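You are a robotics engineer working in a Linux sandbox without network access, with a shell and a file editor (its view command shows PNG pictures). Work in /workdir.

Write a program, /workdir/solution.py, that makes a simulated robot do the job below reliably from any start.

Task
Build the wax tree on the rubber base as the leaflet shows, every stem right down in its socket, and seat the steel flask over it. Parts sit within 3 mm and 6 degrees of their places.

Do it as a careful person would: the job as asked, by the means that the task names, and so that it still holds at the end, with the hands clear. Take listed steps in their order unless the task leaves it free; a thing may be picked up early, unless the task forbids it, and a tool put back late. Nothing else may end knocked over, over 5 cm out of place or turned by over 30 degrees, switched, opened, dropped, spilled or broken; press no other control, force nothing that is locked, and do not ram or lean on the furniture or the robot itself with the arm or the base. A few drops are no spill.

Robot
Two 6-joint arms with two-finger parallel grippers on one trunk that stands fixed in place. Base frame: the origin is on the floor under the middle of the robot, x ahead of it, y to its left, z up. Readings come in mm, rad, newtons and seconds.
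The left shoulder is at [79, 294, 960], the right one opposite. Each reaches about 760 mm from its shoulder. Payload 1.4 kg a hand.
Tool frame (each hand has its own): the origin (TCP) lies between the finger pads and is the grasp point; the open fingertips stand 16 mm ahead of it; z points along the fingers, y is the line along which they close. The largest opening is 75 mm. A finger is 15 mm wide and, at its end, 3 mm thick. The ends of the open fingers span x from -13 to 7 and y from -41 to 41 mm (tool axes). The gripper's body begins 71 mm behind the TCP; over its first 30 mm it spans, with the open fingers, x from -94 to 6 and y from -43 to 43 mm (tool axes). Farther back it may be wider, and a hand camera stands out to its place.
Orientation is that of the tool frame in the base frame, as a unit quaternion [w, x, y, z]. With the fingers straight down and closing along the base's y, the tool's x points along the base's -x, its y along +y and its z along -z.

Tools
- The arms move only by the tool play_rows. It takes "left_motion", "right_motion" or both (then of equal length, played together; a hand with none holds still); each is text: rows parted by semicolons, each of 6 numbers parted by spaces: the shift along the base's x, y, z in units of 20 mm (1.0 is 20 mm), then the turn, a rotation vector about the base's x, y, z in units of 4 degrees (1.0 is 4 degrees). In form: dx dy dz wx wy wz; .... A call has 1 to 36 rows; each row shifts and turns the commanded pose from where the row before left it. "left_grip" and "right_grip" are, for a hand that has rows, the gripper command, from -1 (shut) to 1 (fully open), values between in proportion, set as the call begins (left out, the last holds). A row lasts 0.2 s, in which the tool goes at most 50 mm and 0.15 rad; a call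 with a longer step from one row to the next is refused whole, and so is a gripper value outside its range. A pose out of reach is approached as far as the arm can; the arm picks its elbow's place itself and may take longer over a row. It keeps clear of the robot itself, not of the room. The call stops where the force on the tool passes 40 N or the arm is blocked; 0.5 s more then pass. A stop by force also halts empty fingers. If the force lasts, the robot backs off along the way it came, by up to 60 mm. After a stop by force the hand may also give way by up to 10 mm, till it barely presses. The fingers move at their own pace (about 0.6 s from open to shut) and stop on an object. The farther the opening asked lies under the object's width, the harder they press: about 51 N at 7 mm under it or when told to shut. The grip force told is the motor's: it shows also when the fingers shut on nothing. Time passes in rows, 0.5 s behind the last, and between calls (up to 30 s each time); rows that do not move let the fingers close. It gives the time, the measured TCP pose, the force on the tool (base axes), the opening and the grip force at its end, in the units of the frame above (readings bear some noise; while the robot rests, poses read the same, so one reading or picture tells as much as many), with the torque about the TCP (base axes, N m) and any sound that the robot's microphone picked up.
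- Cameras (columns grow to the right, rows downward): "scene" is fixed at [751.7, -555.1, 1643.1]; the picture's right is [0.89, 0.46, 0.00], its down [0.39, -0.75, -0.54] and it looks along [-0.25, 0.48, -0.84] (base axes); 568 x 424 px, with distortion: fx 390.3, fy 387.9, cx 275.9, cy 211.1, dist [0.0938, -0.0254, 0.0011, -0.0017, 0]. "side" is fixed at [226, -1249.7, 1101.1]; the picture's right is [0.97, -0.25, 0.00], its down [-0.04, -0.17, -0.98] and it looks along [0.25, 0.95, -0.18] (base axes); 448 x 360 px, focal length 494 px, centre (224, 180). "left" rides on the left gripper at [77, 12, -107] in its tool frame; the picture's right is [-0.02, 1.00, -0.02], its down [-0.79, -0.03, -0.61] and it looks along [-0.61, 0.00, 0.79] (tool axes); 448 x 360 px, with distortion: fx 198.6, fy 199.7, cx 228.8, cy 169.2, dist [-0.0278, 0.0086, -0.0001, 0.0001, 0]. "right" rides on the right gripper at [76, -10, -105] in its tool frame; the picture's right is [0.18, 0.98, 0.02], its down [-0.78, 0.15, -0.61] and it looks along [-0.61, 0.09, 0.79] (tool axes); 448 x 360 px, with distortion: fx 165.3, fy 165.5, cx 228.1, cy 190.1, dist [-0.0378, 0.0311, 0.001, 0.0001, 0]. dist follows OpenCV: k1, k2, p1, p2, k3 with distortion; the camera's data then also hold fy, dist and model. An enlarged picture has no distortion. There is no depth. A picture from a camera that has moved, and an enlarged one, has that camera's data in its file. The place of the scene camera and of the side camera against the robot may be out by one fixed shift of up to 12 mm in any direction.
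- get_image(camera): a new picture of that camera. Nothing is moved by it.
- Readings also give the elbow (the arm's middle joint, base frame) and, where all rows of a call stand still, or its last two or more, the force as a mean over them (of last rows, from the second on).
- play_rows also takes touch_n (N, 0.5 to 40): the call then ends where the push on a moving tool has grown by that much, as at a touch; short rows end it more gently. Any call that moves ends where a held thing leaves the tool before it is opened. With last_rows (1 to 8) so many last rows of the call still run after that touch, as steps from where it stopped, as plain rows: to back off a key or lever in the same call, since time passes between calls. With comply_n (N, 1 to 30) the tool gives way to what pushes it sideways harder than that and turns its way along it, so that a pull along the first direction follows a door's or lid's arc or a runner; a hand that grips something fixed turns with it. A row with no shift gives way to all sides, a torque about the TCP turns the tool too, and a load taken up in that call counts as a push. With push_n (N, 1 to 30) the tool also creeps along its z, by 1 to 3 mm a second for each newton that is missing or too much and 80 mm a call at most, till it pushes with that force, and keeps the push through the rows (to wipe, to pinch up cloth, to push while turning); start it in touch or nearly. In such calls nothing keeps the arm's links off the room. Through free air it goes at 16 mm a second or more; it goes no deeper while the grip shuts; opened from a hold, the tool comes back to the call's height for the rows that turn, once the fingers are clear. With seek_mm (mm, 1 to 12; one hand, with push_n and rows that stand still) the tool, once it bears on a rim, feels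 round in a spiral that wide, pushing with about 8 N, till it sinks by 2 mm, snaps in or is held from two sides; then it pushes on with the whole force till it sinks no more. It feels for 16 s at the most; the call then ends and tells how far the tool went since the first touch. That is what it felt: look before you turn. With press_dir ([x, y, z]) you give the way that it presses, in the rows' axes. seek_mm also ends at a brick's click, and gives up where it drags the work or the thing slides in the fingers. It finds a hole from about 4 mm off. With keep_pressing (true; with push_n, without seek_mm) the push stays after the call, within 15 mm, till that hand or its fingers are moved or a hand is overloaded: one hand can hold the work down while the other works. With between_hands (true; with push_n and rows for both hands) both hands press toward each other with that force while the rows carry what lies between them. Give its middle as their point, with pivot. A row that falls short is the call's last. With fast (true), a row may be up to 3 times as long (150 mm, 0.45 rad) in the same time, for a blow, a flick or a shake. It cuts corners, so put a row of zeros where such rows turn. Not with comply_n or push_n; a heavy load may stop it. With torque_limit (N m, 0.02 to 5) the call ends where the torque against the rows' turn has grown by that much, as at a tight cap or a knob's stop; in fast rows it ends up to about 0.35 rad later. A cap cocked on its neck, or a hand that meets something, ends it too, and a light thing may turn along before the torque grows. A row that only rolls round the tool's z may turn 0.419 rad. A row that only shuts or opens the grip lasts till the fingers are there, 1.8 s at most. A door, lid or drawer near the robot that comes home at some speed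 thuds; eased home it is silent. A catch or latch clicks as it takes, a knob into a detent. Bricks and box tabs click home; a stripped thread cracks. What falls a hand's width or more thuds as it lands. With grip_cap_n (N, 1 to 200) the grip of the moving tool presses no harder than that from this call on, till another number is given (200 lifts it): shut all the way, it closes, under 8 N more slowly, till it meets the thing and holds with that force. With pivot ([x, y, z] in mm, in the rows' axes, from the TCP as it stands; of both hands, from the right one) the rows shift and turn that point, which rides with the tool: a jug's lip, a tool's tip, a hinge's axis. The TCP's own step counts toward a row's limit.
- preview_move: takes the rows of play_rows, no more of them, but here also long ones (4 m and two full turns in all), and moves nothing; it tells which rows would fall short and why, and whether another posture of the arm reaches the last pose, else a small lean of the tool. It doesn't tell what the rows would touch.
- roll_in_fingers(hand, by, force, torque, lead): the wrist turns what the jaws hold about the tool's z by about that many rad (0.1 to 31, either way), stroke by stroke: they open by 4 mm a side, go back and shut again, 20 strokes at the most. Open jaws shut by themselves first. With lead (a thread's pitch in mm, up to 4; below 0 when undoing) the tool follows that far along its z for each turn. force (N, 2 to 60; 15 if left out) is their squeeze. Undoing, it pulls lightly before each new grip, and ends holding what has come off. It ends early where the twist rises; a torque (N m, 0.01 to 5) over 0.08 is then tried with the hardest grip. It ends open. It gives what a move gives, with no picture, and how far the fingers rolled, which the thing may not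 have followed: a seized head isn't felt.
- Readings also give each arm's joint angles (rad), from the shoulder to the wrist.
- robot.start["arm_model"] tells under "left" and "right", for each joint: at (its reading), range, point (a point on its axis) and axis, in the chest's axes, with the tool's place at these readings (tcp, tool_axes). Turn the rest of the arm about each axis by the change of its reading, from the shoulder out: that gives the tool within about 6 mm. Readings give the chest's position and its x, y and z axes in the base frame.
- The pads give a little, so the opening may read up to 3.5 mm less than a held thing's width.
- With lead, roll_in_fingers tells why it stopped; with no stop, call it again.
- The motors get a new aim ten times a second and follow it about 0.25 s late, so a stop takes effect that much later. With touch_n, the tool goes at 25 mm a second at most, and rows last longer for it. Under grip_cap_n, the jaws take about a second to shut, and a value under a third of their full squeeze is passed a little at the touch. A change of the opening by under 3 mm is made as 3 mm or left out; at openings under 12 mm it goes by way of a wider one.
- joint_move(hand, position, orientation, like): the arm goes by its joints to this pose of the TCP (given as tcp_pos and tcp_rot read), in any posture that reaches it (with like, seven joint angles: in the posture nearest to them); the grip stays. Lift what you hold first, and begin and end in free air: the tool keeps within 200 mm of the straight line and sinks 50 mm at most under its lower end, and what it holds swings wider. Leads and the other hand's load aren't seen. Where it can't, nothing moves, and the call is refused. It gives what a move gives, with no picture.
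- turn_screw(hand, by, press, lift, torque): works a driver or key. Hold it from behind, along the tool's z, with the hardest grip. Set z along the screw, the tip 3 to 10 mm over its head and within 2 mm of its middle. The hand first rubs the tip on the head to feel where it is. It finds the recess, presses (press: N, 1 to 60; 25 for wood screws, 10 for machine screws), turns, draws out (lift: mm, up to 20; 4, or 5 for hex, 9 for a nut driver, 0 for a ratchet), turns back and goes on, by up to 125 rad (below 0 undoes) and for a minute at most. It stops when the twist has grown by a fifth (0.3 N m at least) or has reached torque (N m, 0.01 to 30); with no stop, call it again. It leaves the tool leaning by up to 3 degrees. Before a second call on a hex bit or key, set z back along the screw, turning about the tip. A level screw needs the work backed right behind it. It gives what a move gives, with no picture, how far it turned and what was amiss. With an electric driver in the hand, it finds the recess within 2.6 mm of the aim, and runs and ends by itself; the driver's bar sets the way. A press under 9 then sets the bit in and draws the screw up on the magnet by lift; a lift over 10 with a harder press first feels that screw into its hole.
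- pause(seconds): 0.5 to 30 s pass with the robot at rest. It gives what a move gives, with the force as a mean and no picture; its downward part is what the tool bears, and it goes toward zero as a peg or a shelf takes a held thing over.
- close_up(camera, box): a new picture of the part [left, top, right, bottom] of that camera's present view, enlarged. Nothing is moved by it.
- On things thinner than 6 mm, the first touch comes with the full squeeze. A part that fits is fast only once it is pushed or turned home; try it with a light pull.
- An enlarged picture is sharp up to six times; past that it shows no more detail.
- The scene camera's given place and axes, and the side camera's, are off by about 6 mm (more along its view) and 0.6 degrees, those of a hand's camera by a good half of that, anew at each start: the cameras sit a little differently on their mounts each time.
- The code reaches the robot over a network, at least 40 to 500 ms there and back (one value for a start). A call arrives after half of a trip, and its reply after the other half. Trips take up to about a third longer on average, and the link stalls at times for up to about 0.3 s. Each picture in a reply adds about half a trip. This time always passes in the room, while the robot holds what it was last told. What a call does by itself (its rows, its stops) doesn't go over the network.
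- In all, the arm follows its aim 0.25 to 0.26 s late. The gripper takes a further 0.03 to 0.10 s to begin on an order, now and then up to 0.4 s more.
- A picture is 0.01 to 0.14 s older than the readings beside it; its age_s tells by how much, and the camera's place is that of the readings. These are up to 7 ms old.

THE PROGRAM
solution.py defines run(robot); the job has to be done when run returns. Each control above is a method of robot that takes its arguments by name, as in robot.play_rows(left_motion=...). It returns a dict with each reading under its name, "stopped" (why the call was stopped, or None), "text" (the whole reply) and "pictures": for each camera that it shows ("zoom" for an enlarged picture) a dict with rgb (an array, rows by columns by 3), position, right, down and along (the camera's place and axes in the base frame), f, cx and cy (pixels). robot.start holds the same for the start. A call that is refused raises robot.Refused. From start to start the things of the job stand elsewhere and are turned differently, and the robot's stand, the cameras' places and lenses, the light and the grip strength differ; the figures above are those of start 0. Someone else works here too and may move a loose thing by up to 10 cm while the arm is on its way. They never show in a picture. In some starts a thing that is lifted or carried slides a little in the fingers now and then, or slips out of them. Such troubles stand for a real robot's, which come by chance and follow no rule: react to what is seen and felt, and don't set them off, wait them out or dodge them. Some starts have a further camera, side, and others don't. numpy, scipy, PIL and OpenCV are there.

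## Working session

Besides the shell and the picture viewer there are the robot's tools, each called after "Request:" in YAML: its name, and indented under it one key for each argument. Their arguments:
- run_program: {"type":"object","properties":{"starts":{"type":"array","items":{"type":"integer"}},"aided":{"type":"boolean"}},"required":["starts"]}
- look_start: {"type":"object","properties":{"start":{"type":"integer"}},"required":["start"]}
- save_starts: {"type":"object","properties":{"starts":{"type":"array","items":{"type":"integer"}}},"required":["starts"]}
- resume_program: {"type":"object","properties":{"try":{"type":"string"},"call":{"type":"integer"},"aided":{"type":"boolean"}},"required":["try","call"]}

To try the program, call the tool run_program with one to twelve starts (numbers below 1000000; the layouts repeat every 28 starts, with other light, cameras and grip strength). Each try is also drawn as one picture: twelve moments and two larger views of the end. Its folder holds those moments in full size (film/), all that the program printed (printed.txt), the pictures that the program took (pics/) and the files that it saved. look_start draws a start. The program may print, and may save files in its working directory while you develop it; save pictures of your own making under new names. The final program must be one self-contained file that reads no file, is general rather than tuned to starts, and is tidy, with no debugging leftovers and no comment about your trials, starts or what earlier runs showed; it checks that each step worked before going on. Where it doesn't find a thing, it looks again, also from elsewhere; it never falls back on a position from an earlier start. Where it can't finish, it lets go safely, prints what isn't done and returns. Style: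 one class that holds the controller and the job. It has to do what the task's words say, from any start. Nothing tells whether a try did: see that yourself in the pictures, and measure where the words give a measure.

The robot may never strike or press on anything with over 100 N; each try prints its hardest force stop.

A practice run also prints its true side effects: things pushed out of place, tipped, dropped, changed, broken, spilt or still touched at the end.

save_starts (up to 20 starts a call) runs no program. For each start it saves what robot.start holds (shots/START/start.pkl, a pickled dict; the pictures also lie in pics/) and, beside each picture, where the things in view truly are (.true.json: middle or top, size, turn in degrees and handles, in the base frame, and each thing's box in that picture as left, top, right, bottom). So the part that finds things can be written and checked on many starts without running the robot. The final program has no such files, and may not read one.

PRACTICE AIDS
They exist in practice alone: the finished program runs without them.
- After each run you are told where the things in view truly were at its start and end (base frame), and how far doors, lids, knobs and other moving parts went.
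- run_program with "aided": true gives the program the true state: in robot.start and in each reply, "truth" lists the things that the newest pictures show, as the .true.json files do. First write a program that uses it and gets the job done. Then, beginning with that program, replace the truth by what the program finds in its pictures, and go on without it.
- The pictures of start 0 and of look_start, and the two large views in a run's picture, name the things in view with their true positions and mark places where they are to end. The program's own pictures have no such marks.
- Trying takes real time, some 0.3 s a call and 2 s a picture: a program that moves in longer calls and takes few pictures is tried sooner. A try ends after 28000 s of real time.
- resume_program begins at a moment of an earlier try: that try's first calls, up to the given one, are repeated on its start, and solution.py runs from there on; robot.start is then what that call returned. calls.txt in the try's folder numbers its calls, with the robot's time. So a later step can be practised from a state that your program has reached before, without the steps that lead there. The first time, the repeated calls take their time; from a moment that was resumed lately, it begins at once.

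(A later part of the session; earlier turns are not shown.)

View /workdir/v/a.png

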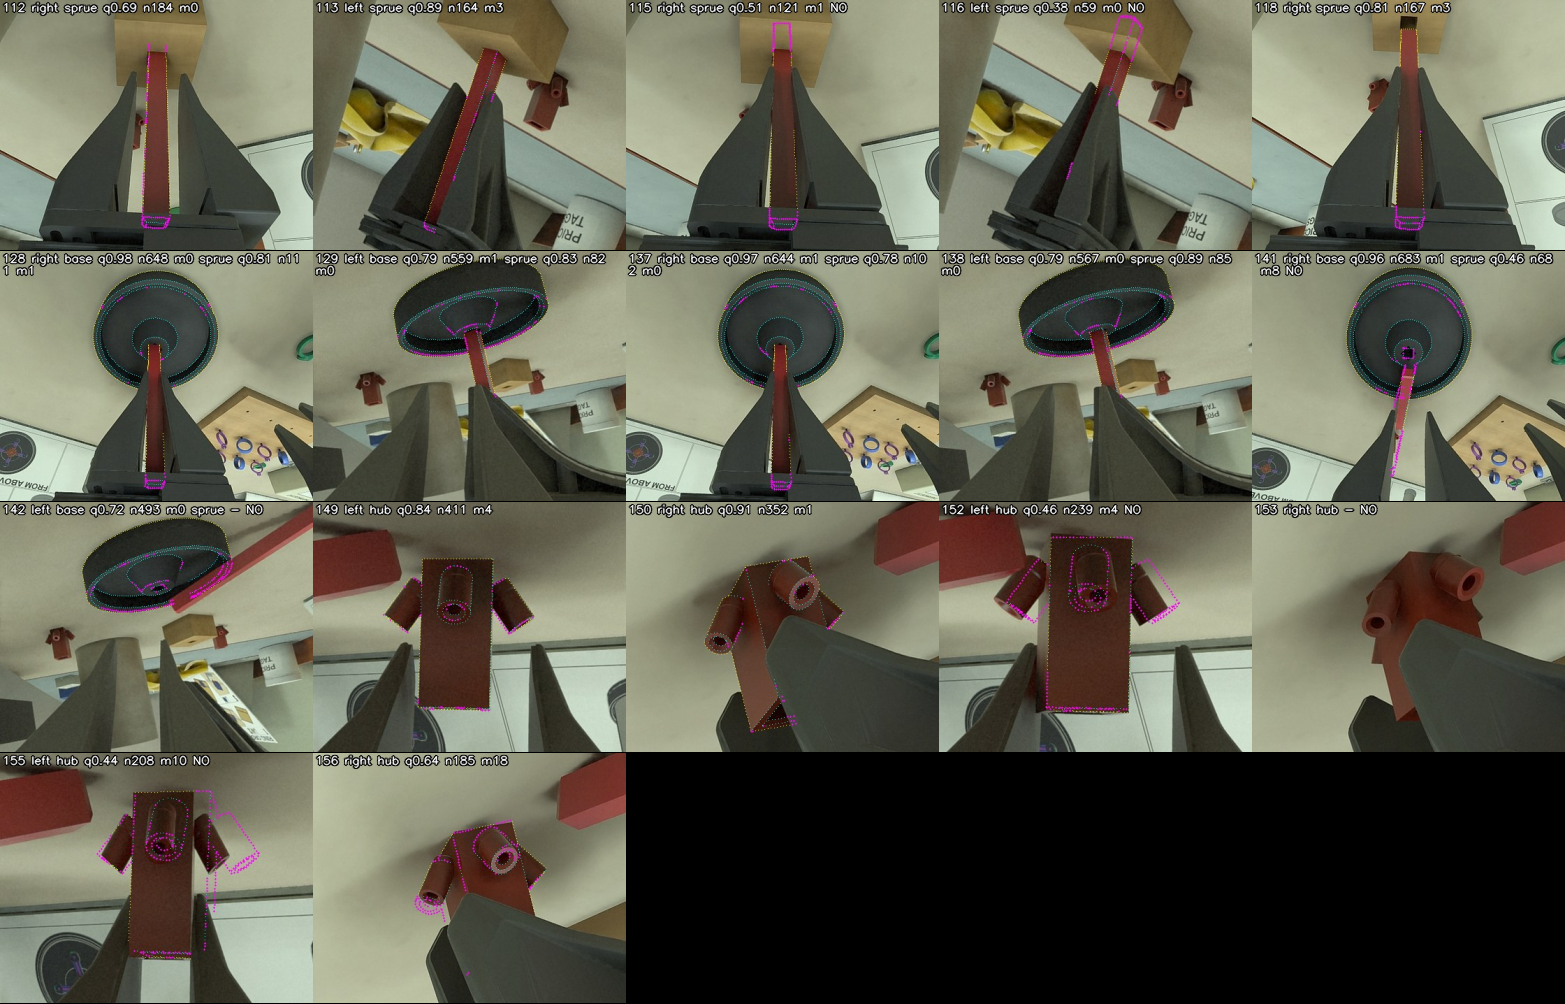

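```bash
cd /workdir && ls && wc -l src/*.py dev/*.py && cat src/a_geom.py src/b_kinds.py
```

```text
__pycache__
data
dev
lg.sh
mk.sh
pics
runs
shots
solution.py
src
start0
v
   148 src/a_geom.py
    95 src/b_kinds.py
   231 src/c_vision.py
   200 src/d_arm.py
   111 src/e_belief.py
   161 src/f_look.py
   113 src/g_move.py
    67 src/h_hand.py
    22 dev/a1.py
    25 dev/a2.py
    51 dev/debug.py
    32 dev/e1.py
    30 dev/e2.py
    28 dev/e3.py
    44 dev/e4.py
    21 dev/e5.py
    31 dev/e6.py
    30 dev/ffit.py
    14 dev/film.py
    10 dev/flfit.py
    43 dev/gfit.py
    14 dev/kerr.py
    45 dev/kin.py
    16 dev/lib.py
    15 dev/mont.py
    25 dev/shapes_p.py
    25 dev/stats.py
    15 dev/t1.py
    24 dev/t2.py
     7 dev/t3.py
     5 dev/x1.py
    27 dev/x2.py
    50 dev/x3.py
    12 dev/xs.py
  1787 total
import functools
import itertools
from types import SimpleNamespace as Record

import cv2
import numpy as np
from scipy.linalg import block_diag
from scipy.spatial import KDTree
from scipy.spatial.transform import Rotation

DEG = np.pi / 180
X, Y, Z = np.eye(3)


# ---------------------------------------------------------------- rigid motions

def unit(v):
    return v / np.maximum(np.linalg.norm(v, axis=-1, keepdims=True), 1e-12)


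def skew(v):
    return np.array([[0, -v[2], v[1]], [v[2], 0, -v[0]], [-v[1], v[0], 0]])


def pose(R=np.eye(3), p=(0, 0, 0)):
    T = np.eye(4)
    T[:3, :3], T[:3, 3] = R, p
    return T


def shift(p):
    return pose(p=p)


def turn(w):
    """The pose that turns by a rotation vector."""
    return pose(cv2.Rodrigues(np.array(w, float))[0])


def rotvec(T):
    return Rotation.from_matrix(T[..., :3, :3]).as_rotvec()


def inverse(T):
    return np.linalg.inv(T)


def apply(T, points):
    """Points moved by one pose, or by each of several poses."""
    return np.asarray(points) @ np.swapaxes(T[..., :3, :3], -1, -2) + (T[:3, 3] if T.ndim == 2 else T[:, None, :3, 3])


def nudge(T, twist):
    """T moved by a small shift and turn that are given in its own axes."""
    return T @ shift(twist[:3]) @ turn(twist[3:])


def difference(A, B):
    """The nudge that takes A to B."""
    T = inverse(A) @ B
    return np.r_[T[:3, 3], rotvec(T)]


def adjoint(T):
    R = T[:3, :3]
    return np.block([[R, skew(T[:3, 3]) @ R], [np.zeros((3, 3)), R]])


def between(A, B, share):
    """The pose that lies this share of the straight way from A to B."""
    R = turn(share * rotvec(B @ inverse(A)))[:3, :3] @ A[:3, :3]
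    return pose(R, A[:3, 3] + share * (B[:3, 3] - A[:3, 3]))


def gap(A, B):
    """Distance (mm) and angle (rad) between two poses."""
    return np.linalg.norm(A[:3, 3] - B[:3, 3]), np.linalg.norm(rotvec(A @ inverse(B)))


def spread(mm, degrees, T=np.eye(4)):
    """Covariance of a pose T from its standard deviations along and about the axes that T is given in."""
    root = np.kron(np.eye(2), T[:3, :3].T) * np.r_[np.ones(3) * mm, np.ones(3) * degrees * DEG]
    return root @ root.T


# ---------------------------------------------------------------- shapes

def loft(loops, hollow=False):
    """Closed surface through loops of points: capped, or joined end to end if hollow."""
    loops = np.asarray(loops, float)
    k, n = loops.shape[:2]
    faces = []
    for a, i in itertools.product(range(k if hollow else k - 1), range(n)):
        b, j = (a + 1) % k, (i + 1) % n
        faces += [(a * n + i, a * n + j, b * n + j), (a * n + i, b * n + j, b * n + i)]
    if not hollow:
        last = (k - 1) * n
        for i in range(1, n - 1):
            faces += [(0, i + 1, i), (last, last + i, last + i + 1)]
    points, faces = loops.reshape(-1, 3), np.array(faces)
    return points, faces if np.linalg.det(points[faces]).sum() > 0 else faces[:, ::-1]


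def lathe(profile, sides, T=np.eye(4), hollow=False, oval=1.0):
    """A (radius, height) profile turned about z. With 4 sides the radius is half a square's width."""
    angle = (np.arange(sides) + 0.5) * 2 * np.pi / sides
    circle = np.c_[np.cos(angle), oval * np.sin(angle), 0 * angle] / np.cos(np.pi / sides) ** (1 if sides == 4 else 0.5)
    return loft([apply(T, r * circle + z * Z) for r, z in profile], hollow)


def cuboid(low, high):
    corners = [(low[0], low[1]), (high[0], low[1]), (high[0], high[1]), (low[0], high[1])]
    return loft([[(x, y, z) for x, y in corners] for z in (low[2], high[2])])


def mesh(*solids):
    """Joins solids and lists each edge with its two faces."""
    starts = np.cumsum([0] + [len(points) for points, _ in solids])
    points = np.vstack([points for points, _ in solids])
    faces = np.vstack([faces + start for (_, faces), start in zip(solids, starts)])
    corners = points[faces]
    normals = unit(np.cross(corners[:, 1] - corners[:, 0], corners[:, 2] - corners[:, 0]))
    owner = {(f[i], f[(i + 1) % 3]): k for k, f in enumerate(faces.tolist()) for i in range(3)}
    edges = np.array([(a, b, k, owner[b, a]) for (a, b), k in owner.items() if a < b])
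    bend = np.sum(normals[edges[:, 2]] * normals[edges[:, 3]], axis=1)
    edges, bend = edges[bend < 0.99999], bend[bend < 0.99999]
    middle = (points.min(0) + points.max(0)) / 2
    return Record(points=points, faces=faces, normals=normals, edges=edges, sharp=bend < np.cos(38 * DEG),
                  middle=middle, radius=np.linalg.norm(points - middle, axis=1).max())



def studs(shape, spacing):
    """Points spread evenly over a shape's surface."""
    points = [shape.points]
    for corners in shape.points[shape.faces]:
        n = int(np.ptp(corners, axis=0).max() / spacing * 1.5) + 1
        points.append(np.array([(i, j, n - i - j) for i in range(n + 1) for j in range(n + 1 - i)]) @ corners / n)
    points = np.vstack(points)
    points = points[np.argsort(-np.linalg.norm(points - shape.middle, axis=1))]
    tree, keep = KDTree(points), np.ones(len(points), bool)
    for i, point in enumerate(points):
        if keep[i]:
            keep[tree.query_ball_point(point, 0.8 * spacing)] = False
            keep[i] = True
    return points[keep]


# ---------------------------------------------------------------- the parts (mm)

SOCKETS = [turn(k * 90 * DEG * Z) @ shift([15.11, 0, 13.64]) @ turn(35 * DEG * Y) for k in range(4)]
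SOCKET_DEPTH = 8.0
HUB_HEIGHT = 34.0
BASE_HEIGHT = 22.0
RACK_HEIGHT = 17.0


def pinches(places, width, spots, cost=0.0, rough=False):
    """Grips that close along the y of each place, coming from all round it.

    spots lists where on the pads (x, z) the place may lie, and at what cost. A rough grip
    is good for fetching a thing but not for fitting it.
    """
    return [(place @ turn(angle * DEG * Y) @ turn(flip * Z) @ shift([-x, 0, -z]), width, cost + extra, rough)
            for place in places for angle in range(0, 360, 10) for flip in (0, np.pi) for x, z, extra in spots]


def rest(T=np.eye(4), holder=0.0, wobble=0.3):
    """A way to lie on the bench, or to stand in a holder of some height, leaning by some degrees."""
    return Record(T=T, holder=holder, doubt=spread((15, 15, 1.5 if holder else 0.3), (wobble, wobble, 12), T))


def define(name, colour, solids, spacing, folds, grips, rests):
    """A kind of part. folds is its symmetry about z; rests are the poses in which it may lie on the bench."""
    shape = mesh(*solids)
    for way in rests:
        hidden = np.array([-np.inf, -np.inf, way.holder - way.T[2, 3] if way.holder else -np.inf])
        way.seen = Record(colour=colour, shape=mesh(*[(np.maximum(points, hidden + 0.01 * points * Z), faces) for points, faces in solids]))
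    T, width, cost, rough = map(np.array, zip(*grips))
    return Record(name=name, colour=colour, shape=shape, studs=studs(shape, spacing), rests=rests,
                  twins=np.array([turn(2 * np.pi * k / folds * Z) for k in range(folds)]),
                  grips=Record(T=T, width=width, cost=cost, rough=rough))


def define_ring(name, colour, radius, width, rounding, length, head=(), head_width=0.0):
    """A ring pattern: its middle is the origin, its stem points down z, and y goes through its hole."""
    corners = [(radius - rounding, 1), (8.65 + rounding, 1), (8.65 + rounding, -1), (radius - rounding, -1)]
    profile = [(r + rounding * np.cos(angle), side * (width / 2 - rounding) + rounding * np.sin(angle))
               for k, (r, side) in enumerate(corners) for angle in (k + np.arange(4) / 3) * 90 * DEG]
    solids = [lathe(profile, 32, turn(90 * DEG * X), hollow=True), *head,
              lathe([(1.17, -length), (1.47, 0.3 - length), (1.47, 1 - radius)], 12)]
    tips = [(-1.5, 12.5, 0.2), (1.5, 13, 0.2), (4.5, 13.3, 0.4), (0, 9, 0)]
    grips = (pinches([pose()], max(width, head_width), [(0, 11, 0), (0, 15, 0.3), (3, 18, 0.8), (-3, 18, 0.8), (3, 21, 1.5)])
             + pinches([turn(a * DEG * Y) for a in (-24, -12, 0, 12, 24)], 2 * radius, tips, 1.0))
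    lean = max(head_width - width, 0) / 4 / radius
    rests = [rest(shift((width / 2 + radius * lean) * Z) @ turn((90 * DEG - lean) * X), wobble=1.5),
             rest(shift((length + 7) * Z), RACK_HEIGHT, 2)]
    kind = define(name, colour, solids, 3, 2, grips, rests)
    kind.tip = -length * Z
    return kind


SIGNET = define_ring("signet ring", "green", 11.45, 6.1, 0.9, 24.1, head_width=10.8, head=[
    lathe([(6.45, 10.27), (6.95, 10.77), (6.95, 12.95), (6.45, 13.45)], 20, oval=0.777)])
BAND = define_ring("wide band", "blue", 10.93, 7.9, 0.7, 23.7)
SOLITAIRE = define_ring("solitaire", "purple", 10.35, 3.95, 0.6, 22.5, head_width=6.7, head=[
    lathe([(2.95, 10.3), (3.35, 10.7), (3.35, 11.9)], 12),
    *[lathe([(0.65, 11.4), (0.65, 14.6)], 6, turn(k * 60 * DEG * Z) @ shift(2.6 * X)) for k in range(6)]])
HUB = define("hub", "red",
             [lathe([(8.05, 0), (8.05, HUB_HEIGHT), (6.0, HUB_HEIGHT), (5.15, 33.15), (5.15, 0)], 4, hollow=True),
              *[lathe([(3.57, -11), (3.57, 0), (2.45, 0), (1.6, -0.85), (1.6, -8)], 16, T) for T in SOCKETS]], 3.5, 4,
             pinches([shift(27 * Z), shift(27 * Z) @ turn(90 * DEG * Z)], 16.1, [(1, 9, 0)]), [rest()])
SPRUE = define("sprue", "red", [lathe([(3.5, 0), (4.95, 1.45), (4.95, 119.55), (3.5, 121)], 4)], 5, 4,
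               [grip for z, cost in ((60, 0), (85, 0.3), (110, 0.8))
                for grip in pinches([shift(z * Z), shift(z * Z) @ turn(90 * DEG * Z)], 9.9, [(-2, 3, 0)], cost)],
               [rest(shift(8 * Z), 28, 1)])
BASE = define("base", "black",
              [lathe([(56, 0.8), (56, 19.8), (53, 19.8), (50.5, 17.3), (50.5, 6.2), (22, 6.2), (13.1, BASE_HEIGHT)], 64),
               lathe([(4.85, BASE_HEIGHT - 1), (4.85, BASE_HEIGHT + 0.02)], 4)], 7, 4,
              pinches([turn(a * DEG * Z) @ shift([0, 53.2, 16.5]) for a in range(0, 360, 15)], 5.5, [(1, 9, 0)]), [rest()])
FLASK = define("flask", "steel", [lathe([(50, 0), (50, 150), (48, 150), (48, 0)], 64, hollow=True)], 10, 24,
               pinches([turn(a * DEG * Z) @ shift([0, 49, 140]) for a in range(0, 360, 15)], 4, [(-1, 5, 0)]), [rest()])
TIERS = (SIGNET, BAND, SOLITAIRE)
PARTS = (BASE, FLASK, SPRUE) + 3 * (HUB,) + 4 * TIERS

FINGER = np.array([(-71, -94, 26), (-66, -94.7, 26), (-52, -58.3, 25.5), (-25, -34.8, 13.7), (-10.2, -22.7, 7.7),
                   (14, -4.5, 3.2), (16, -2, 2.7)])  # at each z: the least x and the thickness


@functools.lru_cache
def fingers(width):
    """The two fingers at an opening, in the tool's frame."""
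    hollows = (4.8, 4.8, 2.5, 1.3, 0, 0, 0)
    return mesh(*[loft([[(x, side * (width / 2 + y), z) for x, y in ((7, inner), (7, outer), (least, outer), (least, inner))]
                        for (z, least, outer), inner in zip(FINGER, hollows)]) for side in (1, -1)])


@functools.lru_cache
def holder(height):
    """The wood round a part that stands in a holder."""
    return mesh(cuboid((-21, -21, 0), (21, 21, height)))
```

```bash
cd /workdir && cat src/c_vision.py
```

```text
# ---------------------------------------------------------------- finding a shape's pose in a picture

GLARE = 0.25  # pixels by which a bright background eats into an outline


def lens_of(picture):
    return Record(f=picture["f"], centre=np.array([picture["cx"], picture["cy"]]) - 0.5,
                  size=np.array(picture["rgb"].shape[1::-1]))


def view_of(picture, camera, scale=1):
    view = lens_of(picture)
    view.f, view.centre, view.size = scale * view.f, scale * (view.centre + 0.5) - 0.5, scale * view.size
    view.image = cv2.GaussianBlur(cv2.resize(picture["rgb"], tuple(view.size)).astype(np.float32), (0, 0), 0.7)
    view.camera, view.tints, view.fields = camera, {}, {}
    view.rgb = cv2.resize(picture["rgb"], tuple(view.size))  # DEV
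    return view


def tint(view, colour):
    """How much each pixel looks like a wax colour: above 0 where it does."""
    if colour not in view.tints:
        r, g, b = np.moveaxis(np.log(view.image + 12), 2, 0)
        view.tints[colour] = {"red": lambda: np.minimum(r - g - 0.3, r - g - 0.8 * np.abs(g - b - 0.03) - 0.24),
                              "green": lambda: np.minimum(g - r - 0.3, 2 * (g - b)),
                              "blue": lambda: np.minimum(np.minimum(b - g - 0.12, b - r - 0.35), 2 * (g - r)),
                              "purple": lambda: np.minimum(b - g - 0.15, 2 * (r - g))}[colour]()
    return view.tints[colour]


def pixels(view, points):
    """Where points, given in the camera's frame, show in the picture."""
    return view.f * points[..., :2] / np.maximum(points[..., 2:], 1.0) + view.centre


def in_view(view, points, border=0.0):
    uv = pixels(view, points) / view.size
    return (points[..., 2] > 30) & ((uv > border) & (uv < 1 - border)).all(-1)


def rays(view, uv):
    xy = (np.atleast_2d(uv) - view.centre) / view.f
    return np.c_[xy, np.ones(len(xy))]


def first_hits(triangles, directions):
    """For each ray from the origin, one over how far along it the first triangle is met; 0 for none."""
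    planes = np.cross(np.roll(triangles, -1, 1), np.roll(triangles, -2, 1))
    volume = np.sum(planes[:, 0] * triangles[:, 0], axis=1)
    facing = volume < -1e-6
    a, b, c = np.moveaxis(planes[facing] / volume[facing, None, None], 1, 0).astype(np.float32) @ directions.T.astype(np.float32)
    return np.where((a >= 0) & (b >= 0) & (c >= 0), a + b + c, 0).max(0, initial=0)


def nearness(triangles, directions):
    """For each ray of a camera the inverse depth of the first triangle that it meets, 0 for none."""
    ahead = triangles[..., 2].min(1) > 1
    flat = triangles[..., :2] / np.maximum(triangles[..., 2:], 1)
    beside = ((flat.min(1) > directions[:, :2].max(0)) | (flat.max(1) < directions[:, :2].min(0))).any(1)
    return first_hits(triangles[~(ahead & beside)], directions)


def visible_share(points, eyes, scenery):
    """For each of many eyes, the share of some points that the scenery does not hide."""
    triangles = np.vstack([apply(item.T, item.shape.points)[item.shape.faces] for item in scenery])
    return np.mean([first_hits(triangles - point, eyes - point) < 1 for point in points], axis=0)


def occluders(scenery, eye, middle, radius, colour=None):
    """Triangles, in the frame of a camera at eye, of what shows near a ball; and whether they have this colour."""
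    back = inverse(eye)
    centres = apply(back, [middle] + [item.middle for item in scenery])
    cones = np.arcsin(np.minimum(np.array([radius] + [item.radius for item in scenery]) / np.linalg.norm(centres, axis=1), 1))
    near = np.arccos(np.clip(unit(centres) @ unit(centres[0]), -1, 1)) < cones + cones[0]
    return [(apply(back @ item.T, item.shape.points)[item.shape.faces], item.colour == colour)
            for item in itertools.compress(scenery, near[1:])]


def prop(shape, T, colour="", owner=None):
    """An item of scenery: something that may hide a thing."""
    return Record(shape=shape, T=T, colour=colour, owner=owner, middle=apply(T, shape.middle),
                  radius=shape.radius * np.linalg.norm(T[:3, 0]))


def contour(view, shape, T, others=(), creases=True, step=3.0):
    """Points along the visible edges of a shape at pose T in the camera's frame.

    others lists (triangles, has the same colour) of what else is in view. Points of the outline,
    where the colour ends, are told from those on inner edges; their normals point outwards.
    """
    points = apply(T, shape.points)
    front = np.sum((shape.normals @ T[:3, :3].T) * points[shape.faces[:, 0]], axis=1) < 0
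    left, right = front[shape.edges[:, 2]], front[shape.edges[:, 3]]
    chosen = (left != right) | (left & shape.sharp & creases)
    ends = np.where(left[chosen, None], shape.edges[chosen, :2], shape.edges[chosen, 1::-1])
    ends = ends[points[ends][..., 2].min(1) > 20]
    along = np.diff(pixels(view, points[ends]), axis=1)[:, 0]
    length = np.linalg.norm(along, axis=1)
    total = np.cumsum(length)
    marks = np.arange(step / 2, length.sum() - 1e-6, max(min(step, length.sum() / 120), 1.2, length.sum() / 900))
    index = np.searchsorted(total, marks)
    share = ((total[index] - marks) / length[index])[:, None]
    ends = ends[index]
    local = share * shape.points[ends[:, 0]] + (1 - share) * shape.points[ends[:, 1]]
    normal = unit(along[index][:, ::-1] * [-1, 1])
    seen = apply(T, local)
    uv = pixels(view, seen)
    keep = ((uv > 3) & (uv < view.size - 4)).all(1)
    outline = np.zeros(len(uv), bool)
    if keep.any():
        probes = rays(view, np.vstack([uv[keep] + k * normal[keep] for k in (0.3, 2.5, -2.5)]))
        limit = 1 / (seen[keep, 2] - 0.6)
        own = nearness(points[shape.faces], probes[:2 * keep.sum()]).reshape(2, -1)
        visible, free = own[0] < limit, own[1] == 0
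        for triangles, alike in others:
            near = nearness(triangles, probes).reshape(3, -1)
            visible &= near.max(0) < limit
            free &= (near[1] == 0) | (not alike)
        outline[keep] = free
        keep[keep] = visible & (free | creases)
    return Record(local=local[keep], uv=uv[keep], normal=normal[keep], outline=outline[keep],
                  ends=ends[keep], share=share[keep],  # DEV
                  )


def image_motion(view, T, local):
    """How the pixels of a shape's points move with a nudge of its pose: (points, 2, 6)."""
    seen = apply(T, local)
    lens = np.zeros((len(seen), 2, 3))
    lens[:, 0, 0] = lens[:, 1, 1] = 1
    lens[:, :, 2] = -seen[:, :2] / seen[:, 2:]
    sliding = (lens * (view.f / seen[:, 2, None, None])) @ T[:3, :3]
    return np.concatenate([sliding, np.cross(local[:, None], sliding)], axis=2)


def find_edges(view, colour, edge, reach):
    """For each contour point: how far along its normal the picture has that edge, and whether it has one."""
    steps = np.arange(-reach - 3, reach + 3.1, 0.5)
    grid = (edge.uv[:, None] + steps[:, None] * edge.normal[:, None]).astype(np.float32)

    def sample(image):
        return cv2.remap(image, grid, None, cv2.INTER_CUBIC, borderMode=cv2.BORDER_REPLICATE)

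    colours = sample(view.image)
    change = (colours[:, 7:-3] - colours[:, 3:-7]) / (colours[:, 5:-5].mean(2, keepdims=True) + 25)
    strength = np.linalg.norm(change, axis=2)
    worth = np.minimum(strength / 0.25, 1) * (strength > 0.05)
    if colour == "black":
        worth[edge.outline] *= change[edge.outline].sum(2) > 0.2
    elif colour != "steel":
        wax = sample(tint(view, colour))
        inside, outside = wax[:, :-10], wax[:, 10:]
        ends_here = (inside - outside > 0.06) & (outside < 0.05) & (inside > -0.3)
        worth[edge.outline] *= (ends_here * np.minimum(inside - outside, 0.4))[edge.outline]
    before, here, after = strength[:, :-2], strength[:, 1:-1], strength[:, 2:]
    steps = steps[6:-6]
    worth = worth[:, 1:-1] * ((here >= before) & (here > after)) * np.exp(-0.5 * (steps / reach) ** 2)
    pick = np.arange(len(worth)), worth.argmax(1)
    curve = np.minimum(before[pick] - 2 * here[pick] + after[pick], -1e-6)
    return steps[pick[1]] + np.clip(0.25 * (before[pick] - after[pick]) / curve, -0.3, 0.3), worth[pick] > 0


def fit_pose(view, kind, guess, doubt, others=(), twist=np.zeros(6), reaches=(9, 5, 3, 2, 1.5)):
    """Pulls a shape's edges onto those of the picture, starting from a guess with covariance doubt."""
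    state = np.r_[twist, 0.0]  # the last entry is how much the lens fattens the outline
    prior = np.zeros((7, 7))
    prior[:6, :6], prior[6, 6] = doubt, 0.25 ** 2
    for reach in reaches:
        edge = contour(view, kind.shape, nudge(guess, state[:6]), others, reach <= 3 or kind.colour == "steel")
        if len(edge.uv) < 15:
            return None
        offset, found = find_edges(view, kind.colour, edge, reach)
        target = edge.uv + (offset + GLARE * edge.outline)[:, None] * edge.normal
        for width in (1.0, 0.6, 0.35, 0.3):
            T = nudge(guess, state[:6])
            slope = np.c_[np.einsum("ni,nij->nj", edge.normal, image_motion(view, T, edge.local)), edge.outline]
            miss = np.sum((target - pixels(view, apply(T, edge.local))) * edge.normal, 1) - state[6] * edge.outline
            weight = found / (1 + (miss / (width * reach)) ** 2) ** 2 / max(1.0, reach / 3) ** 2
            weight *= np.where(edge.outline, 1.0, 0.5)
            info = slope.T @ (weight[:, None] * slope)
            state = prior @ np.linalg.solve(np.eye(7) + info @ prior, slope.T @ (weight * miss) + info @ state)
    good = found & (np.abs(miss) < 1.0)
    judged = edge.outline if edge.outline.sum() >= 15 and kind.colour != "steel" else np.ones_like(good)
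    return Record(guess=guess, twist=state[:6], T=nudge(guess, state[:6]), quality=good[judged].mean(),
                  support=good.sum(), share=good.mean(),
                  edge=edge, target=target, good=good, weight=weight, miss=miss, slope=slope, bias=state[6],  # DEV
                  info=info[:6, :6] - np.outer(info[6, :6], info[6, :6]) / (info[6, 6] + 1 / prior[6, 6]))


def edge_field(view, colour):
    """The direction of the picture's outlines at half size; for steel, as the doubled angle."""
    if colour not in view.fields:
        plain = colour in ("black", "steel")
        image = np.log(view.image.mean(2) + 20) * -4 if plain else np.clip(4 * tint(view, colour), -0.6, 0.6)
        image = cv2.GaussianBlur(cv2.resize(image, None, fx=0.5, fy=0.5, interpolation=cv2.INTER_AREA), (0, 0), 0.7)
        field = -(cv2.Sobel(image, cv2.CV_32F, 1, 0) + 1j * cv2.Sobel(image, cv2.CV_32F, 0, 1))
        if colour == "steel":
            field = field ** 2 / (np.abs(field) + 1e-6)
        field /= np.abs(field) + 0.7
        view.fields[colour] = cv2.GaussianBlur(np.dstack([field.real, field.imag]).astype(np.float32), (0, 0), 1.0)
    return view.fields[colour]


def slide_outline(view, kind, guess, doubt, others=()):
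    """Slides a shape's outline over the picture; gives the best match and the nudge that explains it."""
    edge = contour(view, kind.shape, guess, others, kind.colour == "steel", step=5.0)
    if len(edge.uv) < 10:
        return -1.0, np.zeros(6)
    motion = image_motion(view, guess, edge.local).mean(0)
    wander = motion @ doubt @ motion.T + 4 * np.eye(2)
    reach = int(min(2 * np.sqrt(wander.diagonal().max()), 130)) + 1
    direction = edge.normal @ [1, 1j]
    direction = direction ** 2 if kind.colour == "steel" else direction
    cell = (edge.uv / 2).astype(int)
    low, high = cell.min(0), cell.max(0) + 1
    template = np.zeros((*(high - low)[::-1], 2), np.float32)
    np.add.at(template, tuple((cell - low).T[::-1]), np.c_[direction.real, direction.imag] / len(cell))
    field = np.pad(edge_field(view, kind.colour), ((reach, reach + 1), (reach, reach + 1), (0, 0)))
    match = cv2.matchTemplate(field[low[1]:high[1] + 2 * reach, low[0]:high[0] + 2 * reach], template, cv2.TM_CCORR)
    moves = 2.0 * np.dstack(np.meshgrid(*[np.arange(-reach, reach + 1)] * 2)).reshape(-1, 2)
    match = match.ravel() - 0.008 * np.sum(moves @ np.linalg.inv(wander) * moves, axis=1)
    return match.max(), doubt @ motion.T @ np.linalg.solve(wander, moves[match.argmax()])


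def search_pose(view, kind, guesses, doubt, others=(), tries=3):
    """The best fit of a shape among several guesses at its pose, or None."""
    slid = sorted(((*slide_outline(view, kind, T, doubt, others), T) for T in guesses), key=lambda s: -s[0])
    fits = [fit_pose(view, kind, T, doubt, others, twist) for match, twist, T in slid[:tries] if match > 0.05]
    return max(filter(None, fits), key=lambda fit: fit.quality + fit.share, default=None)
```

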